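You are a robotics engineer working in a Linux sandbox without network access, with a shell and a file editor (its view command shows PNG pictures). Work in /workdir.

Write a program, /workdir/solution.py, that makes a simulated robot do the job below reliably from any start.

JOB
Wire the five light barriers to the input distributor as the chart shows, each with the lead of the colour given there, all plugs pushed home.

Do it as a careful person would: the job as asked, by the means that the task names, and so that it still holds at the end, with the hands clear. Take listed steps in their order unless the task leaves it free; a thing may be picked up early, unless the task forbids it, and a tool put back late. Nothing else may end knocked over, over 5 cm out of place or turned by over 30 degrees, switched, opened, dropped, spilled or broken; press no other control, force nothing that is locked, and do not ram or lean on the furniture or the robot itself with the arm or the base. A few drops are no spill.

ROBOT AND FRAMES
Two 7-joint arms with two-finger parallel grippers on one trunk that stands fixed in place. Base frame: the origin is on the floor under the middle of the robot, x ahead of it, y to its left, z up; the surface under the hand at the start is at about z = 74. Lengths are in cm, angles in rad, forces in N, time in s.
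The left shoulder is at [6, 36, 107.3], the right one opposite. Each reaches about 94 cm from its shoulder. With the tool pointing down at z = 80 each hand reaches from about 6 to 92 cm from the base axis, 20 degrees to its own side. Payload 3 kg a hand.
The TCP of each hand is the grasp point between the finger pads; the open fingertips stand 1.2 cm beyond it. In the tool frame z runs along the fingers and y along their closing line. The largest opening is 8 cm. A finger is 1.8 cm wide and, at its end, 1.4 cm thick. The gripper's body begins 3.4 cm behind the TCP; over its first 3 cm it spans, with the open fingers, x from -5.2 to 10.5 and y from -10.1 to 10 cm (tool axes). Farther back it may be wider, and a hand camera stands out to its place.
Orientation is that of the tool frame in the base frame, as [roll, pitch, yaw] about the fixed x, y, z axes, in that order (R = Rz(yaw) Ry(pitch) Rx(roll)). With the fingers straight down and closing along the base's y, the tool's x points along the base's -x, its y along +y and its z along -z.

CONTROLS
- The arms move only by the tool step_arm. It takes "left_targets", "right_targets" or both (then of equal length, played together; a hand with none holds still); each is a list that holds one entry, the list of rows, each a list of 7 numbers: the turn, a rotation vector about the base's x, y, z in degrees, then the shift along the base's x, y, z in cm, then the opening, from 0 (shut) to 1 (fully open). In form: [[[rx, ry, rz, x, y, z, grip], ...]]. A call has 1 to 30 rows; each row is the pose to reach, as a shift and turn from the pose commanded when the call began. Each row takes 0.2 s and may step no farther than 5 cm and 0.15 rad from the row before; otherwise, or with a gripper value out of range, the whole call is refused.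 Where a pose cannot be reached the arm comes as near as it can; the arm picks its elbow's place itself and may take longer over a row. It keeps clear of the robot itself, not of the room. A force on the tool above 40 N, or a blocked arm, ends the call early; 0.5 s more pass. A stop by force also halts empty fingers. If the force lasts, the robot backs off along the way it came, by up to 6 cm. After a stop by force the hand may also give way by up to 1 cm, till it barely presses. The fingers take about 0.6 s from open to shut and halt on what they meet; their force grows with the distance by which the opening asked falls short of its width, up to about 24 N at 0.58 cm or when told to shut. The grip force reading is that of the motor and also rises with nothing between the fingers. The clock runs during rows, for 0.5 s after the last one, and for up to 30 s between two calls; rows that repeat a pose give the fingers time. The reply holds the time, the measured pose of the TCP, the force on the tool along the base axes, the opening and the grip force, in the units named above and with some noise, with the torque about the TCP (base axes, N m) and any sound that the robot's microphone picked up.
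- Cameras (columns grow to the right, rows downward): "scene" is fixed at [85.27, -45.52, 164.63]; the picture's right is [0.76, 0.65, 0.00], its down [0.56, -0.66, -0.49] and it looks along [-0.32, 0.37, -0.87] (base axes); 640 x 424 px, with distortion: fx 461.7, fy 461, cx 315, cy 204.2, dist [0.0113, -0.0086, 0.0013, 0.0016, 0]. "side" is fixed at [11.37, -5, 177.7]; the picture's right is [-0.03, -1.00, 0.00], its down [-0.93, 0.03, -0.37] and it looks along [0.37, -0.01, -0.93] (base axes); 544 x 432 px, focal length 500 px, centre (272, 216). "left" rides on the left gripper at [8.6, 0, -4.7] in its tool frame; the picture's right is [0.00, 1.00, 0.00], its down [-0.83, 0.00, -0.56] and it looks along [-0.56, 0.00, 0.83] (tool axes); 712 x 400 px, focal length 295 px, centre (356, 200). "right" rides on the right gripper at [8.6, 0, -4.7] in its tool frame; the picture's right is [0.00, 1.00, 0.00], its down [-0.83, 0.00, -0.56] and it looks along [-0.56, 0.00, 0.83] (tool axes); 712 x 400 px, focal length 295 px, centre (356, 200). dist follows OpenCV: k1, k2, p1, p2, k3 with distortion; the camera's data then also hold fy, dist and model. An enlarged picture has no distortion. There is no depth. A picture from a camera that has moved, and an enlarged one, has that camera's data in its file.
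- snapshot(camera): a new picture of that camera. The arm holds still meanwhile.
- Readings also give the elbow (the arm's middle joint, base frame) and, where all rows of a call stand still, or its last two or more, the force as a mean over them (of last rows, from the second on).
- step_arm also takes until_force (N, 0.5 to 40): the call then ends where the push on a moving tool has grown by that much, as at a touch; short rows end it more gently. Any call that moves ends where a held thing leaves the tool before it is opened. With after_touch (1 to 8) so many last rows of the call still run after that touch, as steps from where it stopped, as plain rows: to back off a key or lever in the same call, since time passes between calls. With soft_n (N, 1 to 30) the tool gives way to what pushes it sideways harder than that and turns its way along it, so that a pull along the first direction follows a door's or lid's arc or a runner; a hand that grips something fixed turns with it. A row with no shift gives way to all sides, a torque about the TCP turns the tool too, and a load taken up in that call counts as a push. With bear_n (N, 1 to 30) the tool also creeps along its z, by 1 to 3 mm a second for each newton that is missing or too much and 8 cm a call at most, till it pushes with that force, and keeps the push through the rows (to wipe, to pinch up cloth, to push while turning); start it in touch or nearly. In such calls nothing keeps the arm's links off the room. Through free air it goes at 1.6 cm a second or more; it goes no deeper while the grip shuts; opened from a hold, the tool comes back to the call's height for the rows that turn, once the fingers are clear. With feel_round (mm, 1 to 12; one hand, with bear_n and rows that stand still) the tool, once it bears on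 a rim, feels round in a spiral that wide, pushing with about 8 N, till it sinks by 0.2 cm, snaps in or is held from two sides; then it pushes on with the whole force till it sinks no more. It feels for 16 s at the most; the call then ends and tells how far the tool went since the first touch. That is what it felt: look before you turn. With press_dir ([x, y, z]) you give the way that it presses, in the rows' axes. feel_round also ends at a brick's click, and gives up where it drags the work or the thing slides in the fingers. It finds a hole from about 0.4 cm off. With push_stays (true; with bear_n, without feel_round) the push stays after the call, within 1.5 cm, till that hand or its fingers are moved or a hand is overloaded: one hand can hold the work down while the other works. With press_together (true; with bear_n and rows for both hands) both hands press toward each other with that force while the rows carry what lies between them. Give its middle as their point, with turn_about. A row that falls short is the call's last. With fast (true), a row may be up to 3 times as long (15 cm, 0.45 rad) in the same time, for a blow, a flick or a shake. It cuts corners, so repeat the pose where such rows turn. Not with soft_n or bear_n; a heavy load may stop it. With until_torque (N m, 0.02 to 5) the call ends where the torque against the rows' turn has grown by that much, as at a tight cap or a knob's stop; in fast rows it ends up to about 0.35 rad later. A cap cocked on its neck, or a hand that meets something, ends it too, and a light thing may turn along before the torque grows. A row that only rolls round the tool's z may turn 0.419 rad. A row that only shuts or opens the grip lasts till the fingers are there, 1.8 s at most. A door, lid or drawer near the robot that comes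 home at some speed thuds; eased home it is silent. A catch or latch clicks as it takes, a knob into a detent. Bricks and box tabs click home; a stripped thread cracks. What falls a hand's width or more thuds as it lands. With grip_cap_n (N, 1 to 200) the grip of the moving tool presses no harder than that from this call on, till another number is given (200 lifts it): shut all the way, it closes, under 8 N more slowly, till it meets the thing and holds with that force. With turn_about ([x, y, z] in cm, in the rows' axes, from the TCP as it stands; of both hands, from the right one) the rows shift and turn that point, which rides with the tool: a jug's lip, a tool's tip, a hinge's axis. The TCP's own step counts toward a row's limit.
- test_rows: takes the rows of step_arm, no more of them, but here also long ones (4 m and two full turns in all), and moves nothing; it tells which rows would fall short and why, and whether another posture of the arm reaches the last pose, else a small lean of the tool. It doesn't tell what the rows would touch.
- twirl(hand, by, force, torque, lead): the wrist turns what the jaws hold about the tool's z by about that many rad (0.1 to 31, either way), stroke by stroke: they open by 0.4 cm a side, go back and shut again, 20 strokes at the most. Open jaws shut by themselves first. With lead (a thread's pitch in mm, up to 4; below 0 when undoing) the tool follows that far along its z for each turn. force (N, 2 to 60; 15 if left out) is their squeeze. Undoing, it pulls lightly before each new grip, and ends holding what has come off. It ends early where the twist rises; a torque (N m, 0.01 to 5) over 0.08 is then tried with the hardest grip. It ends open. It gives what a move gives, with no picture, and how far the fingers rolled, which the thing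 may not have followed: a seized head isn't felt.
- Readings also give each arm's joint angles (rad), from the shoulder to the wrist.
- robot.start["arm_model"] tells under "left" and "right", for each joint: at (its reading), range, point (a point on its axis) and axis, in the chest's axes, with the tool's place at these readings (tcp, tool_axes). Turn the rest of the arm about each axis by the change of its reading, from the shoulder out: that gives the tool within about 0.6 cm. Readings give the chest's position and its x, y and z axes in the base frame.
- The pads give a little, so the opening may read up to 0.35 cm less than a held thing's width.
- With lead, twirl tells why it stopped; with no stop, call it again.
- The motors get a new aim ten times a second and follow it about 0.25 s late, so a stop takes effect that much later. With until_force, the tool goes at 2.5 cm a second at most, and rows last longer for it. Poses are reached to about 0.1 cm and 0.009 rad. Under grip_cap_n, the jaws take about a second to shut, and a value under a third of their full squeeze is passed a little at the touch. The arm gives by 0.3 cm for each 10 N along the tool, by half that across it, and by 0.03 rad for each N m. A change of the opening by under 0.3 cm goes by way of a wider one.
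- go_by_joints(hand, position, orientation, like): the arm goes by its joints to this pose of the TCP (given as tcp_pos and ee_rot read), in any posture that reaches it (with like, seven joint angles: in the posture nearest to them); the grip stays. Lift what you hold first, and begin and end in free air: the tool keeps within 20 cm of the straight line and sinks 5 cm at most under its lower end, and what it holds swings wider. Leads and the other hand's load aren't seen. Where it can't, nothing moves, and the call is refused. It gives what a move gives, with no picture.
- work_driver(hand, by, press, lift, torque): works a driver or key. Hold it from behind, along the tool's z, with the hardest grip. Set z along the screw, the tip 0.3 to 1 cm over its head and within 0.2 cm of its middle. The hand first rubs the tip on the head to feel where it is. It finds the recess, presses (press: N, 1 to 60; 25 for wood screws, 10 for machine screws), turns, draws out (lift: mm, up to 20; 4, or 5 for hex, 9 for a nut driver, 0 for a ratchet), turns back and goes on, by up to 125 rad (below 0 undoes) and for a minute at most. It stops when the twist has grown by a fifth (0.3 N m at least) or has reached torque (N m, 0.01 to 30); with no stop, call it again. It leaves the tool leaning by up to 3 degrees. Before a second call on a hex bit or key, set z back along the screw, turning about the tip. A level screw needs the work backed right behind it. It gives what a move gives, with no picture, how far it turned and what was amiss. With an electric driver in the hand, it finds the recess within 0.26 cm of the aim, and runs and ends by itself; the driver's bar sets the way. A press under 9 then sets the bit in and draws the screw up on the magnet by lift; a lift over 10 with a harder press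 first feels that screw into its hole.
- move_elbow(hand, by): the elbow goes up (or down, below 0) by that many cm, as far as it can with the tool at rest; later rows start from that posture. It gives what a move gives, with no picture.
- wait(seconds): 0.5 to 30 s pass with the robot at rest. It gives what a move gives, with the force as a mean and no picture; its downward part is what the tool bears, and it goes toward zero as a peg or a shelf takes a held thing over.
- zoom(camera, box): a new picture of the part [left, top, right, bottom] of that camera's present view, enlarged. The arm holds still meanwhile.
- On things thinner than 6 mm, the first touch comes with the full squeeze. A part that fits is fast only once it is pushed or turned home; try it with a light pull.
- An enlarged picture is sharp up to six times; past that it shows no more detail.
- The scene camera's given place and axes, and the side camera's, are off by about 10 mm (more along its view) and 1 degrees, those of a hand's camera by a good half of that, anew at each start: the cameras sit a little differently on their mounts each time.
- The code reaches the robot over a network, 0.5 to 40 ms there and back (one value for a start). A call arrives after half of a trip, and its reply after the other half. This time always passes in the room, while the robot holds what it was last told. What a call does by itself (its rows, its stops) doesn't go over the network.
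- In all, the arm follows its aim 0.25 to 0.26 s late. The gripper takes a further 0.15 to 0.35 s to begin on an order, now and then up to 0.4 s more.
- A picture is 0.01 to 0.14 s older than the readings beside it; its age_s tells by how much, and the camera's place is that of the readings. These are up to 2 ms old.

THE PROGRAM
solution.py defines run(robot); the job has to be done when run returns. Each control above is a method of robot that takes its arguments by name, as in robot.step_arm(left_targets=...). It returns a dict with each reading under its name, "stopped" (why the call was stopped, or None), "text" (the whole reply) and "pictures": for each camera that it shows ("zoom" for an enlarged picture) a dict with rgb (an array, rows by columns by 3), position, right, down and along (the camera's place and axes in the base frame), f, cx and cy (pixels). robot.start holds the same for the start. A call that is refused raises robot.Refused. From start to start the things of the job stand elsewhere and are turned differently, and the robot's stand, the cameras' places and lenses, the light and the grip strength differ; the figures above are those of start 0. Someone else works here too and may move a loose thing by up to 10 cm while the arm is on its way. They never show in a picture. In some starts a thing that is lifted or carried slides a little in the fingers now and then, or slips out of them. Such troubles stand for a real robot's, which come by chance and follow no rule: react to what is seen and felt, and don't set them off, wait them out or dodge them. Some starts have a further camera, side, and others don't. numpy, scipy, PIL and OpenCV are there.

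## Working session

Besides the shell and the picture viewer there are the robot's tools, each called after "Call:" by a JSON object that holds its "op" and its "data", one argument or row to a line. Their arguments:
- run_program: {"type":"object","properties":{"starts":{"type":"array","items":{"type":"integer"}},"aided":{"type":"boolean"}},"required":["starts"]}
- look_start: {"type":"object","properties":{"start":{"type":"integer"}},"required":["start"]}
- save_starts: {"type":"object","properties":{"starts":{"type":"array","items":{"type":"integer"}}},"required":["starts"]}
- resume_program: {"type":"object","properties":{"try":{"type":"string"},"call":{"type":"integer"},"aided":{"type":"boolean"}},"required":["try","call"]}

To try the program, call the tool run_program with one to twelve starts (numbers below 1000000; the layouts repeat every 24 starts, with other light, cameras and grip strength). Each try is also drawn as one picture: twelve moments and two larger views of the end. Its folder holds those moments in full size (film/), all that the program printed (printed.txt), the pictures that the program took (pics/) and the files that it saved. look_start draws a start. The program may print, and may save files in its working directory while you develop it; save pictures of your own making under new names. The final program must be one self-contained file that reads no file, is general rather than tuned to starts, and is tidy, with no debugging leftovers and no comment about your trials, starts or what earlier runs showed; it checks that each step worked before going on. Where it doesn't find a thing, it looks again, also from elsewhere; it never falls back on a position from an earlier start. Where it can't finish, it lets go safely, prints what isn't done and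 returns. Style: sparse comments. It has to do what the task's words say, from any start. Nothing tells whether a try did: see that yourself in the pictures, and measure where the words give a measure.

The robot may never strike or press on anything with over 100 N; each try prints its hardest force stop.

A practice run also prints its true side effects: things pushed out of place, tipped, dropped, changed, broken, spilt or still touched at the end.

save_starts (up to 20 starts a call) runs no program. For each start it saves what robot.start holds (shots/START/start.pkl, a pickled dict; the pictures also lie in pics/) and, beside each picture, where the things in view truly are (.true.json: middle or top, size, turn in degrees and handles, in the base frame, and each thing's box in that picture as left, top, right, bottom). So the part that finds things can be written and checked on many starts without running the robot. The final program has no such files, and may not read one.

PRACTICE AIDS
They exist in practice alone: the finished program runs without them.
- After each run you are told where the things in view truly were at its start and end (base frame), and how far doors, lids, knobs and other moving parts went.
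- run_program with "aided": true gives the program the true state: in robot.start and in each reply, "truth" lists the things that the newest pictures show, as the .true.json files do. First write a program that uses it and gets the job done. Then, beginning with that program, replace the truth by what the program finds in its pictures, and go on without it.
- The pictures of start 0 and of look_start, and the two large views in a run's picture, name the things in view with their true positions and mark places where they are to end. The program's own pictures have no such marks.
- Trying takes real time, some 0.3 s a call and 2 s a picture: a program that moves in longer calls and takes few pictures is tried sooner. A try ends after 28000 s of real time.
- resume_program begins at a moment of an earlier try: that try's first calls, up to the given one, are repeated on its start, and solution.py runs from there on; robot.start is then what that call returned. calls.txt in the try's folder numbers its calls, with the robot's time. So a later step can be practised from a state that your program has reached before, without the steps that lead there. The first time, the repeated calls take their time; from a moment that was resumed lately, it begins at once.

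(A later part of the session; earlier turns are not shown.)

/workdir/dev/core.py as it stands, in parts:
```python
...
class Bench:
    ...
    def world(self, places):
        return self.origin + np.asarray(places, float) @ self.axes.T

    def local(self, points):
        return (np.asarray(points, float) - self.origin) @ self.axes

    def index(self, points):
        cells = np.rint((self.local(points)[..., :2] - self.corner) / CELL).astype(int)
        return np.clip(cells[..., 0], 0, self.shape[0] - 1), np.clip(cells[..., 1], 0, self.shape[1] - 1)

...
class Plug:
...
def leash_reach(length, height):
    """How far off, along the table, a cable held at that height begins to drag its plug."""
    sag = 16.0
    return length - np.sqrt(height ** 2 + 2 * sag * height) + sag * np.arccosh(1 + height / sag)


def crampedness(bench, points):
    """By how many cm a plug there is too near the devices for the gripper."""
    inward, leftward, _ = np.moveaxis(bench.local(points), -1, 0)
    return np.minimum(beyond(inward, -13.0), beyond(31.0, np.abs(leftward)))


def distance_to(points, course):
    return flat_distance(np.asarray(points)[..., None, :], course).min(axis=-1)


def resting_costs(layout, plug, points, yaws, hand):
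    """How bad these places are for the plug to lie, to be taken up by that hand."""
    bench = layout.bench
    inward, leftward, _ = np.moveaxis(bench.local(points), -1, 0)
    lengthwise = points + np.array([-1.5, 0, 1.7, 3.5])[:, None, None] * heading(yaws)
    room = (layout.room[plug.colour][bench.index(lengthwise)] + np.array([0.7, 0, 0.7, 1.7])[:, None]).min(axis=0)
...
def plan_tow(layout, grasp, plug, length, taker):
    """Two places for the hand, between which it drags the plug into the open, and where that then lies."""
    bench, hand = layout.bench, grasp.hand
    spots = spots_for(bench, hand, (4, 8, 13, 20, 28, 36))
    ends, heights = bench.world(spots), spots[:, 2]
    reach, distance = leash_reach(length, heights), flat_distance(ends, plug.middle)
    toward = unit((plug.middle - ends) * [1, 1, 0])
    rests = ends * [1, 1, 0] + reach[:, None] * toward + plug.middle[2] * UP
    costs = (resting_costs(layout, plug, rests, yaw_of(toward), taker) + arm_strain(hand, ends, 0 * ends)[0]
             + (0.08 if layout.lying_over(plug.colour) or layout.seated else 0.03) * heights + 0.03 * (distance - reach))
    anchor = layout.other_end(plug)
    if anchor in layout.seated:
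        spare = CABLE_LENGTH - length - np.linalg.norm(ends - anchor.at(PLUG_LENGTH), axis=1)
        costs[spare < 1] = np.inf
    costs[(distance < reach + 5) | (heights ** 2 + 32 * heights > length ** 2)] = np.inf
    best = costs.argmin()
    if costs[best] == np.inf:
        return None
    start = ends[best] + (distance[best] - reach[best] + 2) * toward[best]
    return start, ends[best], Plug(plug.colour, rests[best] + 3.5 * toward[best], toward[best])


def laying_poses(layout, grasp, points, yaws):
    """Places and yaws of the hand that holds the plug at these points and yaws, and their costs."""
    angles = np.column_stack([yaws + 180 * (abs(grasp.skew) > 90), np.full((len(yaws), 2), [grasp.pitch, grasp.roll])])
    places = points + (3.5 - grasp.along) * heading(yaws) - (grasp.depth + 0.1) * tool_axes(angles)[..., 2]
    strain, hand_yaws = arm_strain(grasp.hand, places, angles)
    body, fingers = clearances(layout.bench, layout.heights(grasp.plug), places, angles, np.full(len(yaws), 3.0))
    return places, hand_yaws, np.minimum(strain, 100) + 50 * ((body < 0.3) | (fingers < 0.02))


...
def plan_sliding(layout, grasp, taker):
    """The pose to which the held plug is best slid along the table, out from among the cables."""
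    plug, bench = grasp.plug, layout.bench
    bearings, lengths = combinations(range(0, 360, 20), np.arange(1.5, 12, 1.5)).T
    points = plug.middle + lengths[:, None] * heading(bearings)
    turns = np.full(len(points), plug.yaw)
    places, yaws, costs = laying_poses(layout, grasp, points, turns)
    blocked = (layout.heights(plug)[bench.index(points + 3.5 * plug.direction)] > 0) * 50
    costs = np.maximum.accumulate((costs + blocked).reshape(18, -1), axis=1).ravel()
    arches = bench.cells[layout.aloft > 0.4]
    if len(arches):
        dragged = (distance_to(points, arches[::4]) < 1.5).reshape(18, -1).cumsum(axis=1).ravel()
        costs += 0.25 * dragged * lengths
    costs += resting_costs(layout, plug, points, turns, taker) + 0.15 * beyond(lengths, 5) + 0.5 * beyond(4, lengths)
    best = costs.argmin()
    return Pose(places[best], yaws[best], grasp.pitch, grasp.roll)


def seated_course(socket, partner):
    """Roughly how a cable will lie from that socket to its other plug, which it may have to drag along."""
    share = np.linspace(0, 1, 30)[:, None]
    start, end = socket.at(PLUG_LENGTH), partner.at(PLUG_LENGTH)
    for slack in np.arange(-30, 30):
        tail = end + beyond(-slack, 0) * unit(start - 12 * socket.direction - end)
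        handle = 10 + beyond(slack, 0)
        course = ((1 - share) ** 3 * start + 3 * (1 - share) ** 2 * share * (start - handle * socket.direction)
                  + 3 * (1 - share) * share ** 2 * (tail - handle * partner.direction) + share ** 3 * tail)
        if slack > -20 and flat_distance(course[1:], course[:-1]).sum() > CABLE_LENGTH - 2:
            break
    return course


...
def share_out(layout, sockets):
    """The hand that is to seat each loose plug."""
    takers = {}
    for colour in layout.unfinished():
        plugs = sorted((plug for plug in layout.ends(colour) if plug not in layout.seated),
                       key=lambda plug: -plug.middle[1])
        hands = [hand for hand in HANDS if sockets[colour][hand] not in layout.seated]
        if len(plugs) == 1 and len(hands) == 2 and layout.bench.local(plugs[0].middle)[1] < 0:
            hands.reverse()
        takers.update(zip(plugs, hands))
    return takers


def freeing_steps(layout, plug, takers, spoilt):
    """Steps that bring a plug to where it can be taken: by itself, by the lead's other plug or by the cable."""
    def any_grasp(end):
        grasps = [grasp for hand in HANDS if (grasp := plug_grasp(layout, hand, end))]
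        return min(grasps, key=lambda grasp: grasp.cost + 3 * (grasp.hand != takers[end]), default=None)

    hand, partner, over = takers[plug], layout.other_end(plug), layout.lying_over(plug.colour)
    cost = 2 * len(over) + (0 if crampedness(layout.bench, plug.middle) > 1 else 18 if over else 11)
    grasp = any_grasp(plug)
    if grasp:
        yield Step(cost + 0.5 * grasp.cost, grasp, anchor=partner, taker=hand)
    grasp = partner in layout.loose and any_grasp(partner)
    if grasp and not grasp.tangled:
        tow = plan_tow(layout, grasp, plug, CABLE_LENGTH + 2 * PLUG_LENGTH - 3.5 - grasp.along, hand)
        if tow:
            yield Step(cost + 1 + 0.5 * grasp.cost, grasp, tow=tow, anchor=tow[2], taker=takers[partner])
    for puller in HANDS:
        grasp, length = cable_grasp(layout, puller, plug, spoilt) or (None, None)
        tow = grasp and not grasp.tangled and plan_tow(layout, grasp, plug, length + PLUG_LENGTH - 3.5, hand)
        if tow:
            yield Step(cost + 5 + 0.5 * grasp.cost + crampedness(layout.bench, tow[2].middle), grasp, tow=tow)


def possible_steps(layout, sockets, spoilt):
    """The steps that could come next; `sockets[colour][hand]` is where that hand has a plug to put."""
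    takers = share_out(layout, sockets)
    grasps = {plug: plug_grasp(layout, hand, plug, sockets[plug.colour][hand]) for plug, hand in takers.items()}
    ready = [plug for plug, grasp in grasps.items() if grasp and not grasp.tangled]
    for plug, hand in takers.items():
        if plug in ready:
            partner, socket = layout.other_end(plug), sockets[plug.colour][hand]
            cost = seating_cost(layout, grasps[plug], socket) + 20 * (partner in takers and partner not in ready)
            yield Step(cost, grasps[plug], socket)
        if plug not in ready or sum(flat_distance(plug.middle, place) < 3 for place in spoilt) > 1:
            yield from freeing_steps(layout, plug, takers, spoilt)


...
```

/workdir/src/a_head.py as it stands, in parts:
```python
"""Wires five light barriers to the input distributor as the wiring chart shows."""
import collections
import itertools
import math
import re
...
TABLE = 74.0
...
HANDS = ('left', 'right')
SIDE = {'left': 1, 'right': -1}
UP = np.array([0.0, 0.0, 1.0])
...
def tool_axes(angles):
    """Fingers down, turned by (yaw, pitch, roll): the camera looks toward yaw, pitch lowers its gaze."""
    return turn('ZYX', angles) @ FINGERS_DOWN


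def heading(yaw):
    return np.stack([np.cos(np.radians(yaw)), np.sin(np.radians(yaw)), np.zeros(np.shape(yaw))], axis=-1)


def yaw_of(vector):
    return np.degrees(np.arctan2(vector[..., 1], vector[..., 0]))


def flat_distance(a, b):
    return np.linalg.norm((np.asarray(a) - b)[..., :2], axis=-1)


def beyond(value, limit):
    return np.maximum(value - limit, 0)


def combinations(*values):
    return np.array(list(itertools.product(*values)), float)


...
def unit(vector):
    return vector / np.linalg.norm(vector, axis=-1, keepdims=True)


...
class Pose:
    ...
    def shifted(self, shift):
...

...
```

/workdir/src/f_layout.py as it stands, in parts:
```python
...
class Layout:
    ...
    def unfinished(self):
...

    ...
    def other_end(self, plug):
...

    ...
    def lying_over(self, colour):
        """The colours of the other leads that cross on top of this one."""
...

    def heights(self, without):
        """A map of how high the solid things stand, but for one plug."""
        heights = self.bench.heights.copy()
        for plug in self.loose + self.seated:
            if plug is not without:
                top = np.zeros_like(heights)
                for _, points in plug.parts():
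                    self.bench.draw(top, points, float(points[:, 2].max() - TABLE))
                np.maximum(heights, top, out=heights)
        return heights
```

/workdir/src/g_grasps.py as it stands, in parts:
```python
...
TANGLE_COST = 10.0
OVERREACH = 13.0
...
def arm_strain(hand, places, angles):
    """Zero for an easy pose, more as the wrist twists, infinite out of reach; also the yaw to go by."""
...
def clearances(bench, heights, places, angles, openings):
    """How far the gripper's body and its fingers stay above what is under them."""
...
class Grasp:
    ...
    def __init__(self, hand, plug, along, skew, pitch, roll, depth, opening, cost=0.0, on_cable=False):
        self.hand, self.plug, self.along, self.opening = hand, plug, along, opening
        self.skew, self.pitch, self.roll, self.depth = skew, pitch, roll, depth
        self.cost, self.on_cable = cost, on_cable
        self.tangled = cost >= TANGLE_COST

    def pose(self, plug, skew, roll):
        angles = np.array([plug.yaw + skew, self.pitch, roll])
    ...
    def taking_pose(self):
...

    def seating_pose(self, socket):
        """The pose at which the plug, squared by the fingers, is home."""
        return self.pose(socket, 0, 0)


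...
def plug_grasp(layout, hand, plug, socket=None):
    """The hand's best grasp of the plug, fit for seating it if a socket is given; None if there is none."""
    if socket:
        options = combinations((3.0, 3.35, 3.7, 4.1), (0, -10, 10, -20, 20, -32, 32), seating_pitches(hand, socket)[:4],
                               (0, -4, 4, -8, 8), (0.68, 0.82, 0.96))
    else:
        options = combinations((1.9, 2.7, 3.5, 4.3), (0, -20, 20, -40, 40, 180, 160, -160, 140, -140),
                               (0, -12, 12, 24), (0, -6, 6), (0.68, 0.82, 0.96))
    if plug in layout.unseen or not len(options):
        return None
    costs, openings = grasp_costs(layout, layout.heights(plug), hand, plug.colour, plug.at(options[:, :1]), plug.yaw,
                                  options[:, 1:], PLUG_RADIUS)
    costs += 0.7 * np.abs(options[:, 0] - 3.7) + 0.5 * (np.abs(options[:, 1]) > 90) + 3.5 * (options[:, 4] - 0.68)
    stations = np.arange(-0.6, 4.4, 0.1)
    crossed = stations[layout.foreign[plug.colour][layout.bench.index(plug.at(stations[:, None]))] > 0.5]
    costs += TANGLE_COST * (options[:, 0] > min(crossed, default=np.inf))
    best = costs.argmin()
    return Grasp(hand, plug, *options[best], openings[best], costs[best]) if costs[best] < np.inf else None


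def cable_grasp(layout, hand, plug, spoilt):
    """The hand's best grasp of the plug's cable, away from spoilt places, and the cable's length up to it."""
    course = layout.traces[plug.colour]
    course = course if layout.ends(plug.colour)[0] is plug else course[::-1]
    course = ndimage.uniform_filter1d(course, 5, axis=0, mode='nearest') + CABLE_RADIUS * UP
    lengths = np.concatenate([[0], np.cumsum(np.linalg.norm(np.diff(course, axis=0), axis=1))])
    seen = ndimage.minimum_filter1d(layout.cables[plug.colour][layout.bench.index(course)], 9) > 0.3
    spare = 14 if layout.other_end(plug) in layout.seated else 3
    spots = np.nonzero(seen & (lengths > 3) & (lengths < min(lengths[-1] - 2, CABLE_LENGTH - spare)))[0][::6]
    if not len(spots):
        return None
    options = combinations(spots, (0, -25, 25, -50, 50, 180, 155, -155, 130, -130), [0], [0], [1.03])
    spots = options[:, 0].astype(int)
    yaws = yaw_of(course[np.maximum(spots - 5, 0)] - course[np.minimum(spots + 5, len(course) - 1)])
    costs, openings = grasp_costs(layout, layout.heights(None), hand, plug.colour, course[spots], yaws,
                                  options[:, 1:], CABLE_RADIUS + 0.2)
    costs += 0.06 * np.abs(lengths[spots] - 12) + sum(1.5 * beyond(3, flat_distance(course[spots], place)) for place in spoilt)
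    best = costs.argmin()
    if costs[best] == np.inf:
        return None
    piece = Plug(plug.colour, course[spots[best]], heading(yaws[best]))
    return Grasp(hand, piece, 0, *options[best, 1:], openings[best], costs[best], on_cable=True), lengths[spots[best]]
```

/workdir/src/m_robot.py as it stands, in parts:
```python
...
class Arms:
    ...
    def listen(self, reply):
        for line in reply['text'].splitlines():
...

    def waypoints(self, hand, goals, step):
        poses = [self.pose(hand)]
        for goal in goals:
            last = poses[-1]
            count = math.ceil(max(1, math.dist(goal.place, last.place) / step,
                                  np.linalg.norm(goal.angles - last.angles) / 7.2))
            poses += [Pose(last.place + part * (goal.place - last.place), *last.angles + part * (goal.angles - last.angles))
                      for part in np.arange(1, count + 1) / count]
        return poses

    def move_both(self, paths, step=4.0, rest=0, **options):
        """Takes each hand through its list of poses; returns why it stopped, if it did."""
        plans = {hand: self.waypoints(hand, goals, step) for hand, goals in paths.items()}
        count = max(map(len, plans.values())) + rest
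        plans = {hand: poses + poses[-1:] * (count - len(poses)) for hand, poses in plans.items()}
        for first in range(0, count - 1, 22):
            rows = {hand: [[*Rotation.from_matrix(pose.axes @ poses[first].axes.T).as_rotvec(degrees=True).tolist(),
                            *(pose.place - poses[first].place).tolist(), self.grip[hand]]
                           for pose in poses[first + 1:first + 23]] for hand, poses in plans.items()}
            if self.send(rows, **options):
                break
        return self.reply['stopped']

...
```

View /workdir/view/m.png

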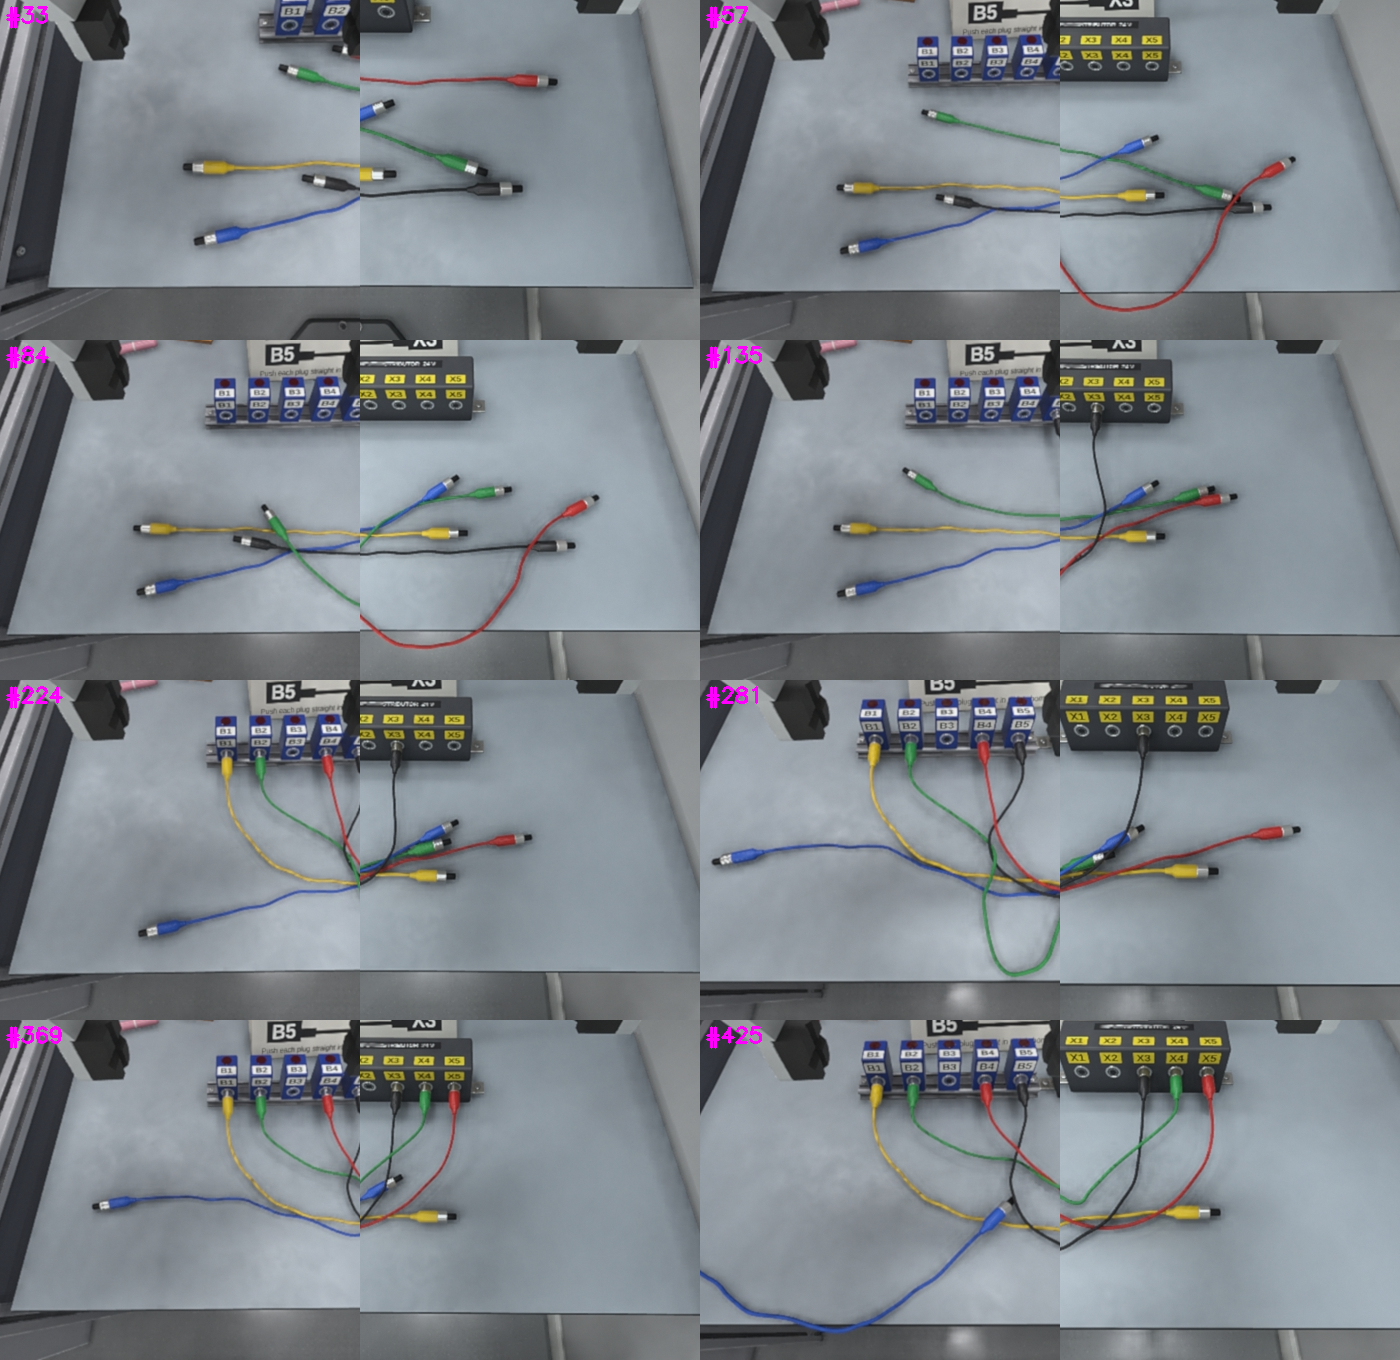

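```bash
cd /workdir; rm -rf /tmp/src_v3; cp -r src /tmp/src_v3
cat > src/h_plans.py <<'E'


# ---------------------------------------------------------------- plans

# Between the middles of a straight lead's plugs.
LEAD_SPAN = 53.5


def leash_reach(length, height):
    """How far off, along the table, a cable held at that height begins to drag its plug."""
    sag = 16.0
    return length - np.sqrt(height ** 2 + 2 * sag * height) + sag * np.arccosh(1 + height / sag)


def crampedness(bench, points):
    """By how many cm a plug there is too near the devices for the gripper."""
    inward, leftward, _ = np.moveaxis(bench.local(points), -1, 0)
    return np.minimum(beyond(inward, -12.0), beyond(31.0, np.abs(leftward)))


def exposure(bench, points):
    """By how many cm a plug there is inside the area that plugged-in cables come to cover."""
    inward, leftward, _ = np.moveaxis(bench.local(points), -1, 0)
    return beyond(np.interp(inward, (-28, -16, -11), (12, 25, 28)), np.abs(leftward))


def taking_costs(layout, colour, points, yaws, hand):
    """How hard a plug of that colour would be for the hand to take up at these places."""
    bench = layout.bench
    inward, leftward, _ = np.moveaxis(bench.local(points), -1, 0)
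    lengthwise = points + np.array([-1.5, 0, 1.7, 3.5])[:, None, None] * heading(yaws)
    room = (layout.room[colour][bench.index(lengthwise)] + np.array([0.5, 0, 0.4, 1.0])[:, None]).min(axis=0)
    costs = (crampedness(bench, points) + beyond(-inward, 24.5) + beyond(inward, -3) + beyond(np.abs(leftward), 38.0)
             + beyond(-SIDE[hand] * leftward, OVERREACH - 4)
             + (1.2 if layout.seated else 0.5) * beyond(3.2, room) + 2 * beyond(1.7, room))
    for other in layout.loose:
        if other.colour != colour:
            costs = costs + 1.5 * beyond(4.5, flat_distance(points, other.middle))
    angles = np.column_stack([yaws, np.zeros((len(yaws), 2))])
    return costs + np.minimum(arm_strain(hand, points, angles)[0], 4)


def resting_costs(layout, colour, points, yaws, hand):
    """How bad these places are for a plug to wait until that hand seats it."""
    return taking_costs(layout, colour, points, yaws, hand) + 0.45 * exposure(layout.bench, points)


def stretch_costs(layout, colour, starts, ends):
    """How much a straight cable between these places lies on the other leads, above all on their plugs."""
    directions, lengths = unit((ends - starts) * [1, 1, 0]), flat_distance(ends, starts)[:, None]

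    def along_and_aside(points):
        offsets = points - starts[:, None]
        return (offsets * directions[:, None]).sum(axis=2), np.cross(directions[:, None], offsets)[..., 2]

    costs = np.zeros(len(ends))
    for other in set(layout.traces) & set(layout.unfinished()) - {colour}:
        plugs = np.array([plug.at(2.8) for plug in layout.ends(other)])
        along, aside = along_and_aside(plugs)
        gaps = np.hypot(along - np.clip(along, 2, lengths - 2), aside)
        costs += (0.5 * beyond(3.2, gaps) + 3 * beyond(1.7, gaps)).sum(axis=1)
        along, aside = along_and_aside(layout.traces[other][::12])
        aside = aside * (along > 0) * (along < lengths)
        crosses = (aside.min(axis=1) < 0) & (aside.max(axis=1) > 0)
        costs += crosses * (2.0 if crampedness(layout.bench, plugs).max() > 2 else 0.4)
    return costs


def laying_poses(layout, grasp, points, yaws):
    """Places and yaws of the hand that holds the plug at these points and yaws, and their costs."""
    angles = np.column_stack([yaws + grasp.reversal, np.full((len(yaws), 2), [grasp.pitch, grasp.roll])])
    places = points + (3.5 - grasp.along) * heading(yaws) - (grasp.depth + 0.1) * tool_axes(angles)[..., 2]
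    strain, hand_yaws = arm_strain(grasp.hand, places, angles)
    body, fingers = clearances(layout.bench, layout.heights(grasp.plug), places, angles, np.full(len(yaws), 2.6))
    return places, hand_yaws, (np.minimum(strain, 100) + 50 * ((body < 0.5) | (fingers < 0.02))
                               + 0.004 * np.abs(hand_yaws - grasp.taking_pose().angles[0]))


def plan_laying(layout, grasp, anchor, taker):
    """The pose in which to put the held plug down so that its cable lies straight, and how bad the lead then lies."""
    bench, colour = layout.bench, grasp.plug.colour
    points = bench.world(combinations(np.arange(-27, -2), SIDE[grasp.hand] * np.arange(-8, 40, 1.5), [PLUG_RADIUS]))
    if anchor is None:
        start = grasp.plug.at(LEAD_SPAN - 10)
    else:
        start = anchor.at(PLUG_LENGTH + 10) if anchor in layout.seated else anchor.middle
    away, distance = unit((points - start) * [1, 1, 0]), flat_distance(points, start)
    turns, starts = yaw_of(away), np.broadcast_to(start, points.shape)
    places, yaws, costs = laying_poses(layout, grasp, points, turns)
    if anchor in layout.seated:
        costs += 0.06 * beyond(38, distance) + 10 * beyond(distance, 38)
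    elif anchor is not None:
        starts = points - np.minimum(distance, LEAD_SPAN)[:, None] * away
        costs += 0.25 * beyond(LEAD_SPAN, distance) + resting_costs(layout, colour, starts, turns + 180, other_hand(taker))
    costs += resting_costs(layout, colour, points, turns, taker) + stretch_costs(layout, colour, starts, points)
    best = (costs + 0.03 * flat_distance(points, grasp.plug.middle)).argmin()
    return Pose(places[best], yaws[best], grasp.pitch, grasp.roll), costs[best]


def plan_spreading(layout, grasps):
    """The poses in which both hands put a lead down straight."""
    bench, colour = layout.bench, grasps[0].plug.colour
    left, right, centre = combinations(np.arange(-26, -2), np.arange(-26, -2), np.arange(-9, 10, 1.5)).T
    half = np.sqrt(LEAD_SPAN ** 2 - (left - right) ** 2) / 2
    ends = {hand: bench.world(np.column_stack([inward, centre + SIDE[hand] * half, np.full(len(half), PLUG_RADIUS)]))
            for hand, inward in zip(HANDS, (left, right))}
    costs, choices = stretch_costs(layout, colour, *ends.values()), []
    for grasp in grasps:
        points = ends[grasp.hand]
        turns = yaw_of(points - ends[other_hand(grasp.hand)])
        places, yaws, hand_costs = laying_poses(layout, grasp, points, turns)
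        costs += hand_costs + resting_costs(layout, colour, points, turns, grasp.hand)
        choices.append((places, yaws))
    best = costs.argmin()
    return [Pose(places[best], yaws[best], grasp.pitch, grasp.roll) for grasp, (places, yaws) in zip(grasps, choices)]


def plan_sliding(layout, grasp, taker):
    """The pose to which the held plug is best slid along the table, out from among the cables."""
    plug, bench = grasp.plug, layout.bench
    bearings, lengths = combinations(range(0, 360, 20), np.arange(1.5, 12, 1.5)).T
    points = plug.middle + lengths[:, None] * heading(bearings)
    turns = np.full(len(points), plug.yaw)
    places, yaws, costs = laying_poses(layout, grasp, points, turns)
    blocked = (layout.heights(plug)[bench.index(points + 3.5 * plug.direction)] > 0) * 50
    costs = np.maximum.accumulate((costs + blocked).reshape(18, -1), axis=1).ravel()
    arches = bench.cells[layout.aloft > 0.4]
    if len(arches):
        dragged = (distance_to(points, arches[::4]) < 1.5).reshape(18, -1).cumsum(axis=1).ravel()
        costs += 0.25 * dragged * lengths
    costs += taking_costs(layout, plug.colour, points, turns, taker) + 0.15 * beyond(lengths, 5) + 0.5 * beyond(4, lengths)
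    best = costs.argmin()
    return Pose(places[best], yaws[best], grasp.pitch, grasp.roll)


Tow = collections.namedtuple('Tow', 'start end plug cost')


def plan_tow(layout, grasp, plug, length, taker):
    """Two places for the hand, between which it drags the plug into the open, and where that then lies."""
    bench, hand = layout.bench, grasp.hand
    spots = combinations(np.arange(-27, -12, 1.5), SIDE[hand] * np.arange(-8, 39, 2), (4, 8, 13, 20, 28, 36))
    ends, heights = bench.world(spots), spots[:, 2]
    reach, distance = leash_reach(length, heights), flat_distance(ends, plug.middle)
    toward = unit((plug.middle - ends) * [1, 1, 0])
    rests = ends * [1, 1, 0] + reach[:, None] * toward + plug.middle[2] * UP
    costs = (taking_costs(layout, plug.colour, rests, yaw_of(toward), taker) + 0.5 * crampedness(bench, rests + 2 * toward)
             + (0.08 if layout.lying_over(plug.colour) or layout.seated else 0.03) * heights + 0.03 * (distance - reach)
             + arm_strain(hand, ends, 0 * ends)[0])
    anchor = layout.other_end(plug)
    if anchor in layout.seated:
        costs[np.linalg.norm(ends - anchor.at(PLUG_LENGTH), axis=1) > CABLE_LENGTH - length - 1] = np.inf
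    if not grasp.on_cable:
        costs[(heights < 20) | (SIDE[hand] * (spots[:, 1] - bench.local(rests)[:, 1]) < 28)] = np.inf
    costs[(distance < reach + 5) | (heights ** 2 + 32 * heights > length ** 2)] = np.inf
    best = costs.argmin()
    if costs[best] == np.inf:
        return None
    return Tow(ends[best] + (distance[best] - reach[best] + 2) * toward[best], ends[best],
               Plug(plug.colour, rests[best] + 3.5 * toward[best], toward[best]), costs[best])


def seated_course(socket, partner):
    """Roughly how a cable will lie from that socket to its other plug, which it may have to drag along."""
    share = np.linspace(0, 1, 30)[:, None]
    start, end = socket.at(PLUG_LENGTH), partner.at(PLUG_LENGTH)
    for slack in np.arange(-30, 30):
        tail = end + beyond(-slack, 0) * unit(start - 12 * socket.direction - end)
        handle = 10 + beyond(slack, 0)
        course = ((1 - share) ** 3 * start + 3 * (1 - share) ** 2 * share * (start - handle * socket.direction)
                  + 3 * (1 - share) * share ** 2 * (tail - handle * partner.direction) + share ** 3 * tail)
        if slack > -20 and flat_distance(course[1:], course[:-1]).sum() > CABLE_LENGTH - 2:
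            break
    return course


def seating_cost(layout, grasp, socket):
    """Low for a lead that lies on top and in front, high where its cable would come to lie on other plugs."""
    plug, bench, partner = grasp.plug, layout.bench, layout.other_end(grasp.plug)
    inward = bench.local(plug.middle)[0]
    cost = 16 + 0.15 * inward - 0.3 * exposure(bench, plug.middle) + 0.3 * grasp.cost
    cost -= 2 if partner in layout.seated else 2 * beyond(-inward, 26.5)
    cost += sum(1.5 if set(layout.ends(other)) & set(layout.seated) else 4 for other in layout.lying_over(plug.colour))
    course = seated_course(socket, partner or plug)
    way = np.linspace(plug.middle, socket.at(14), 20)
    for other in layout.loose:
        if other.colour != plug.colour:
            cost += 1.6 * beyond(5, distance_to(other.at(2.5), course[:21])) + 0.4 * beyond(4, distance_to(other.middle, way))
    drag = flat_distance(course[-1], partner.at(PLUG_LENGTH)) if partner in layout.loose else 0
    if drag > 1:
        rest = course[-1] + 3 * partner.direction
        cost += 0.25 * drag + 3 * min(drag, crampedness(bench, rest))
        cost += 1.5 * beyond(3, layout.room[plug.colour][bench.index(rest)])
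    return cost


class Step:
    """One trip of a hand: it seats the plug that it takes, lays or slides it to a pose, or tows the other end."""

    def __init__(self, cost, grasp, socket=None, pose=None, tow=None):
        self.cost, self.grasp, self.socket, self.pose, self.tow = cost, grasp, socket, pose, tow
        kind = 'seat' if socket else 'lay' if pose else 'pull' if grasp.on_cable else 'spread'
        self.key = (grasp.plug.colour, grasp.hand, kind)


def share_out(layout, sockets):
    """The hand that is to seat each loose plug."""
    takers = {}
    for colour in layout.unfinished():
        plugs = sorted((plug for plug in layout.ends(colour) if plug not in layout.seated),
                       key=lambda plug: -plug.middle[1])
        hands = [hand for hand in HANDS if sockets[colour][hand] not in layout.seated]
        if len(plugs) == 1 and len(hands) == 2 and layout.bench.local(plugs[0].middle)[1] < 0:
            hands.reverse()
        takers.update(zip(plugs, hands))
    return takers


def freeing_steps(layout, plug, taker, spoilt):
    """Steps that bring a plug to where it can be taken: by itself, by the lead's other plug or by the cable."""
    partner, over = layout.other_end(plug), layout.lying_over(plug.colour)
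    cost = 2 + 2 * len(over) + (0 if crampedness(layout.bench, plug.middle) > 1 else 16 if over else 4)
    grasps = [grasp for hand in HANDS if (grasp := plug_grasp(layout, hand, plug))]
    grasp = min(grasps, key=lambda grasp: grasp.cost + 3 * (grasp.hand != taker), default=None)
    if grasp and grasp.tangled:
        yield Step(cost + 0.5 * grasp.cost, grasp, pose=plan_sliding(layout, grasp, taker))
    elif grasp:
        pose, badness = plan_laying(layout, grasp, partner, taker)
        yield Step(cost + 0.5 * grasp.cost + 0.3 * badness, grasp, pose=pose)
    cost += 6 * bool(layout.seated)
    grasp = partner in layout.loose and plug_grasp(layout, other_hand(taker), partner)
    tow = grasp and not grasp.tangled and plan_tow(layout, grasp, plug, LEAD_SPAN + 4.2 - grasp.along, taker)
    if tow:
        yield Step(cost + 1 + 0.5 * grasp.cost + 0.3 * tow.cost, grasp, tow=tow)
    for puller in HANDS:
        grasp, length = cable_grasp(layout, puller, plug, spoilt) or (None, None)
        tow = grasp and not grasp.tangled and plan_tow(layout, grasp, plug, length + PLUG_LENGTH - 3.5, taker)
        if tow:
            yield Step(cost + 5 + 0.5 * grasp.cost + 0.3 * tow.cost, grasp, tow=tow)


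def tidying_steps(layout, grasp):
    """A pull at the plug that gets its lead out of the way of the cables to come, if that is worth it."""
    plug, partner = grasp.plug, layout.other_end(grasp.plug)
    now = sum(resting_costs(layout, end.colour, end.middle[None], np.array([end.yaw]), hand)[0]
              for end, hand in ((plug, grasp.hand), (partner, other_hand(grasp.hand))))
    now += stretch_costs(layout, plug.colour, partner.middle[None], plug.middle[None])[0]
    pose, badness = plan_laying(layout, grasp, partner, grasp.hand)
    gain = now - badness - 0.3 * grasp.cost
    if gain > 1.5:
        yield Step(max(4 - 0.5 * gain, 1) + 2.5 * len(layout.lying_over(plug.colour)), grasp, pose=pose)


def possible_steps(layout, sockets, spoilt):
    """The steps that could come next; `sockets[colour][hand]` is where that hand has a plug to put."""
    takers = share_out(layout, sockets)
    grasps = {plug: plug_grasp(layout, hand, plug, sockets[plug.colour][hand]) for plug, hand in takers.items()}
    ready = [plug for plug, grasp in grasps.items() if grasp and not grasp.tangled]
    for plug, hand in takers.items():
        partner, socket = layout.other_end(plug), sockets[plug.colour][hand]
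        doubtful = layout.on_a_cable(plug) or sum(flat_distance(plug.middle, place) < 3 for place in spoilt) > 1
        if plug in ready:
            cost = seating_cost(layout, grasps[plug], socket) + 8 * doubtful
            yield Step(cost + 10 * (partner in takers and partner not in ready), grasps[plug], socket)
            if partner in ready and not layout.seated:
                yield from tidying_steps(layout, grasps[plug])
        if plug not in ready or doubtful:
            yield from freeing_steps(layout, plug, hand, spoilt)
E
python3 - <<'E'
def sub(p, old, new, n=1):
    s=open(p).read(); assert s.count(old)>=1,(p,old); open(p,'w').write(s.replace(old,new))
sub('src/a_head.py','''def beyond(value, limit):''','''def distance_to(points, course):
    return flat_distance(np.asarray(points)[..., None, :], course).min(axis=-1)


def other_hand(hand):
    return HANDS[hand == 'left']


def beyond(value, limit):''')
sub('src/f_layout.py','''    def heights(self, without):''','''    def on_a_cable(self, plug):
        """Whether another lead's cable crosses the plug, so that it may not lie level."""
        axis = plug.at(np.arange(0.6, 5.2, 0.3)[:, None])
        return any(distance_to(axis, course).min() < 0.35 for colour, course in self.traces.items() if colour != plug.colour)

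    def heights(self, without):''')
sub('src/g_grasps.py','''        self.tangled = cost >= TANGLE_COST
''','''        self.tangled = cost >= TANGLE_COST
        self.reversal = 180 if abs(skew) > 90 else 0
''')
sub('src/g_grasps.py','''    def seating_pose(self, socket):''','''    def short_of(self, pose, distance):
        """The pose from which the held plug has that far to go, nose first."""
        return pose.shifted(-distance * heading(pose.angles[0] + self.reversal))

    def seating_pose(self, socket):''')
sub('src/g_grasps.py','combinations((1.9, 2.7, 3.5, 4.3), (0, -20,','combinations((1.1, 1.9, 2.7, 3.5, 4.3), (0, -20,')
sub('src/g_grasps.py','''    spots = np.nonzero(seen & (lengths > 3) & (lengths < min(lengths[-1] - 2, CABLE_LENGTH - spare)))[0][::6]
''','''    usable = (lengths > 3) & (lengths < min(lengths[-1] - 2, CABLE_LENGTH - spare))
    spots = np.nonzero(seen & usable & (layout.bench.local(course)[:, 0] > 1.6 - BENCH_DEPTH))[0][::6]
''')
sub('src/m_robot.py','''    def waypoints(self, hand, goals, step):''','''    def straighten(self, hand):
        """Brings an elbow that has wandered to the side, where the walls are, back over its arm."""
        joints = self.reply[hand + '_joint angles']
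        if abs(joints[2]) > 0.2 and self.pose(hand).place[2] > TABLE + 9:
            upright = [joints[0] + joints[2], joints[1], 0, joints[3], 0, joints[5],
                       joints[6] + joints[4] * math.cos(joints[5])]
            with contextlib.suppress(self.robot.Refused):
                self.reply = self.listen(self.robot.go_by_joints(hand=hand, position=self.reply[hand + '_tcp_pos'],
                                                                 orientation=self.reply[hand + '_ee_rot'], like=upright))

    def waypoints(self, hand, goals, step):''')
sub('src/m_robot.py','''        plans = {hand: self.waypoints(hand, goals, step) for hand, goals in paths.items()}
''','''        for hand, goals in paths.items():
            if flat_distance(goals[-1].place, self.pose(hand).place) > 7:
                self.straighten(hand)
        plans = {hand: self.waypoints(hand, goals, step) for hand, goals in paths.items()}
''')
sub('src/a_head.py','import collections\n','import collections\nimport contextlib\n')
E
grep -n "def \|^class" src/p_job.py
```

```text
14:class Job:
15:    def __init__(self, robot):
22:    def bench_pose(self, hand, inward, outward, height, pitch=0.0):
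25:    def look_from(self, poses):
29:    def find_devices(self):
42:    def measure_devices(self, rows):
65:    def read_wiring(self):
77:    def prepare(self):
86:    def survey(self):
96:    def look_down_on(self, hand, point):
108:    def choose_step(self):
122:    def holds(self, grasp):
126:    def carry(self, grasp, *goals, step=3.0, **options):
132:    def bring(self, hand, *goals, within=0.3):
138:    def lower(self, hand, pose):
150:    def pick(self, grasp):
166:    def let_go(self, hand, opening=2.6):
173:    def lift(self, grasp):
178:    def lay_down(self, grasp, pose):
183:    def slide_clear(self, step):
191:    def tow(self, step):
200:    def push_home(self, grasp, socket, force, search):
208:    def seat(self, grasp, socket):
209:        def before(distance):
230:    def press_in(self, hand, socket, gap):
244:    def perform(self, step):
268:    def put_back(self, grasp):
278:    def gaps(self):
293:    def inspect(self):
307:    def wire(self):
319:    def finish(self):
```

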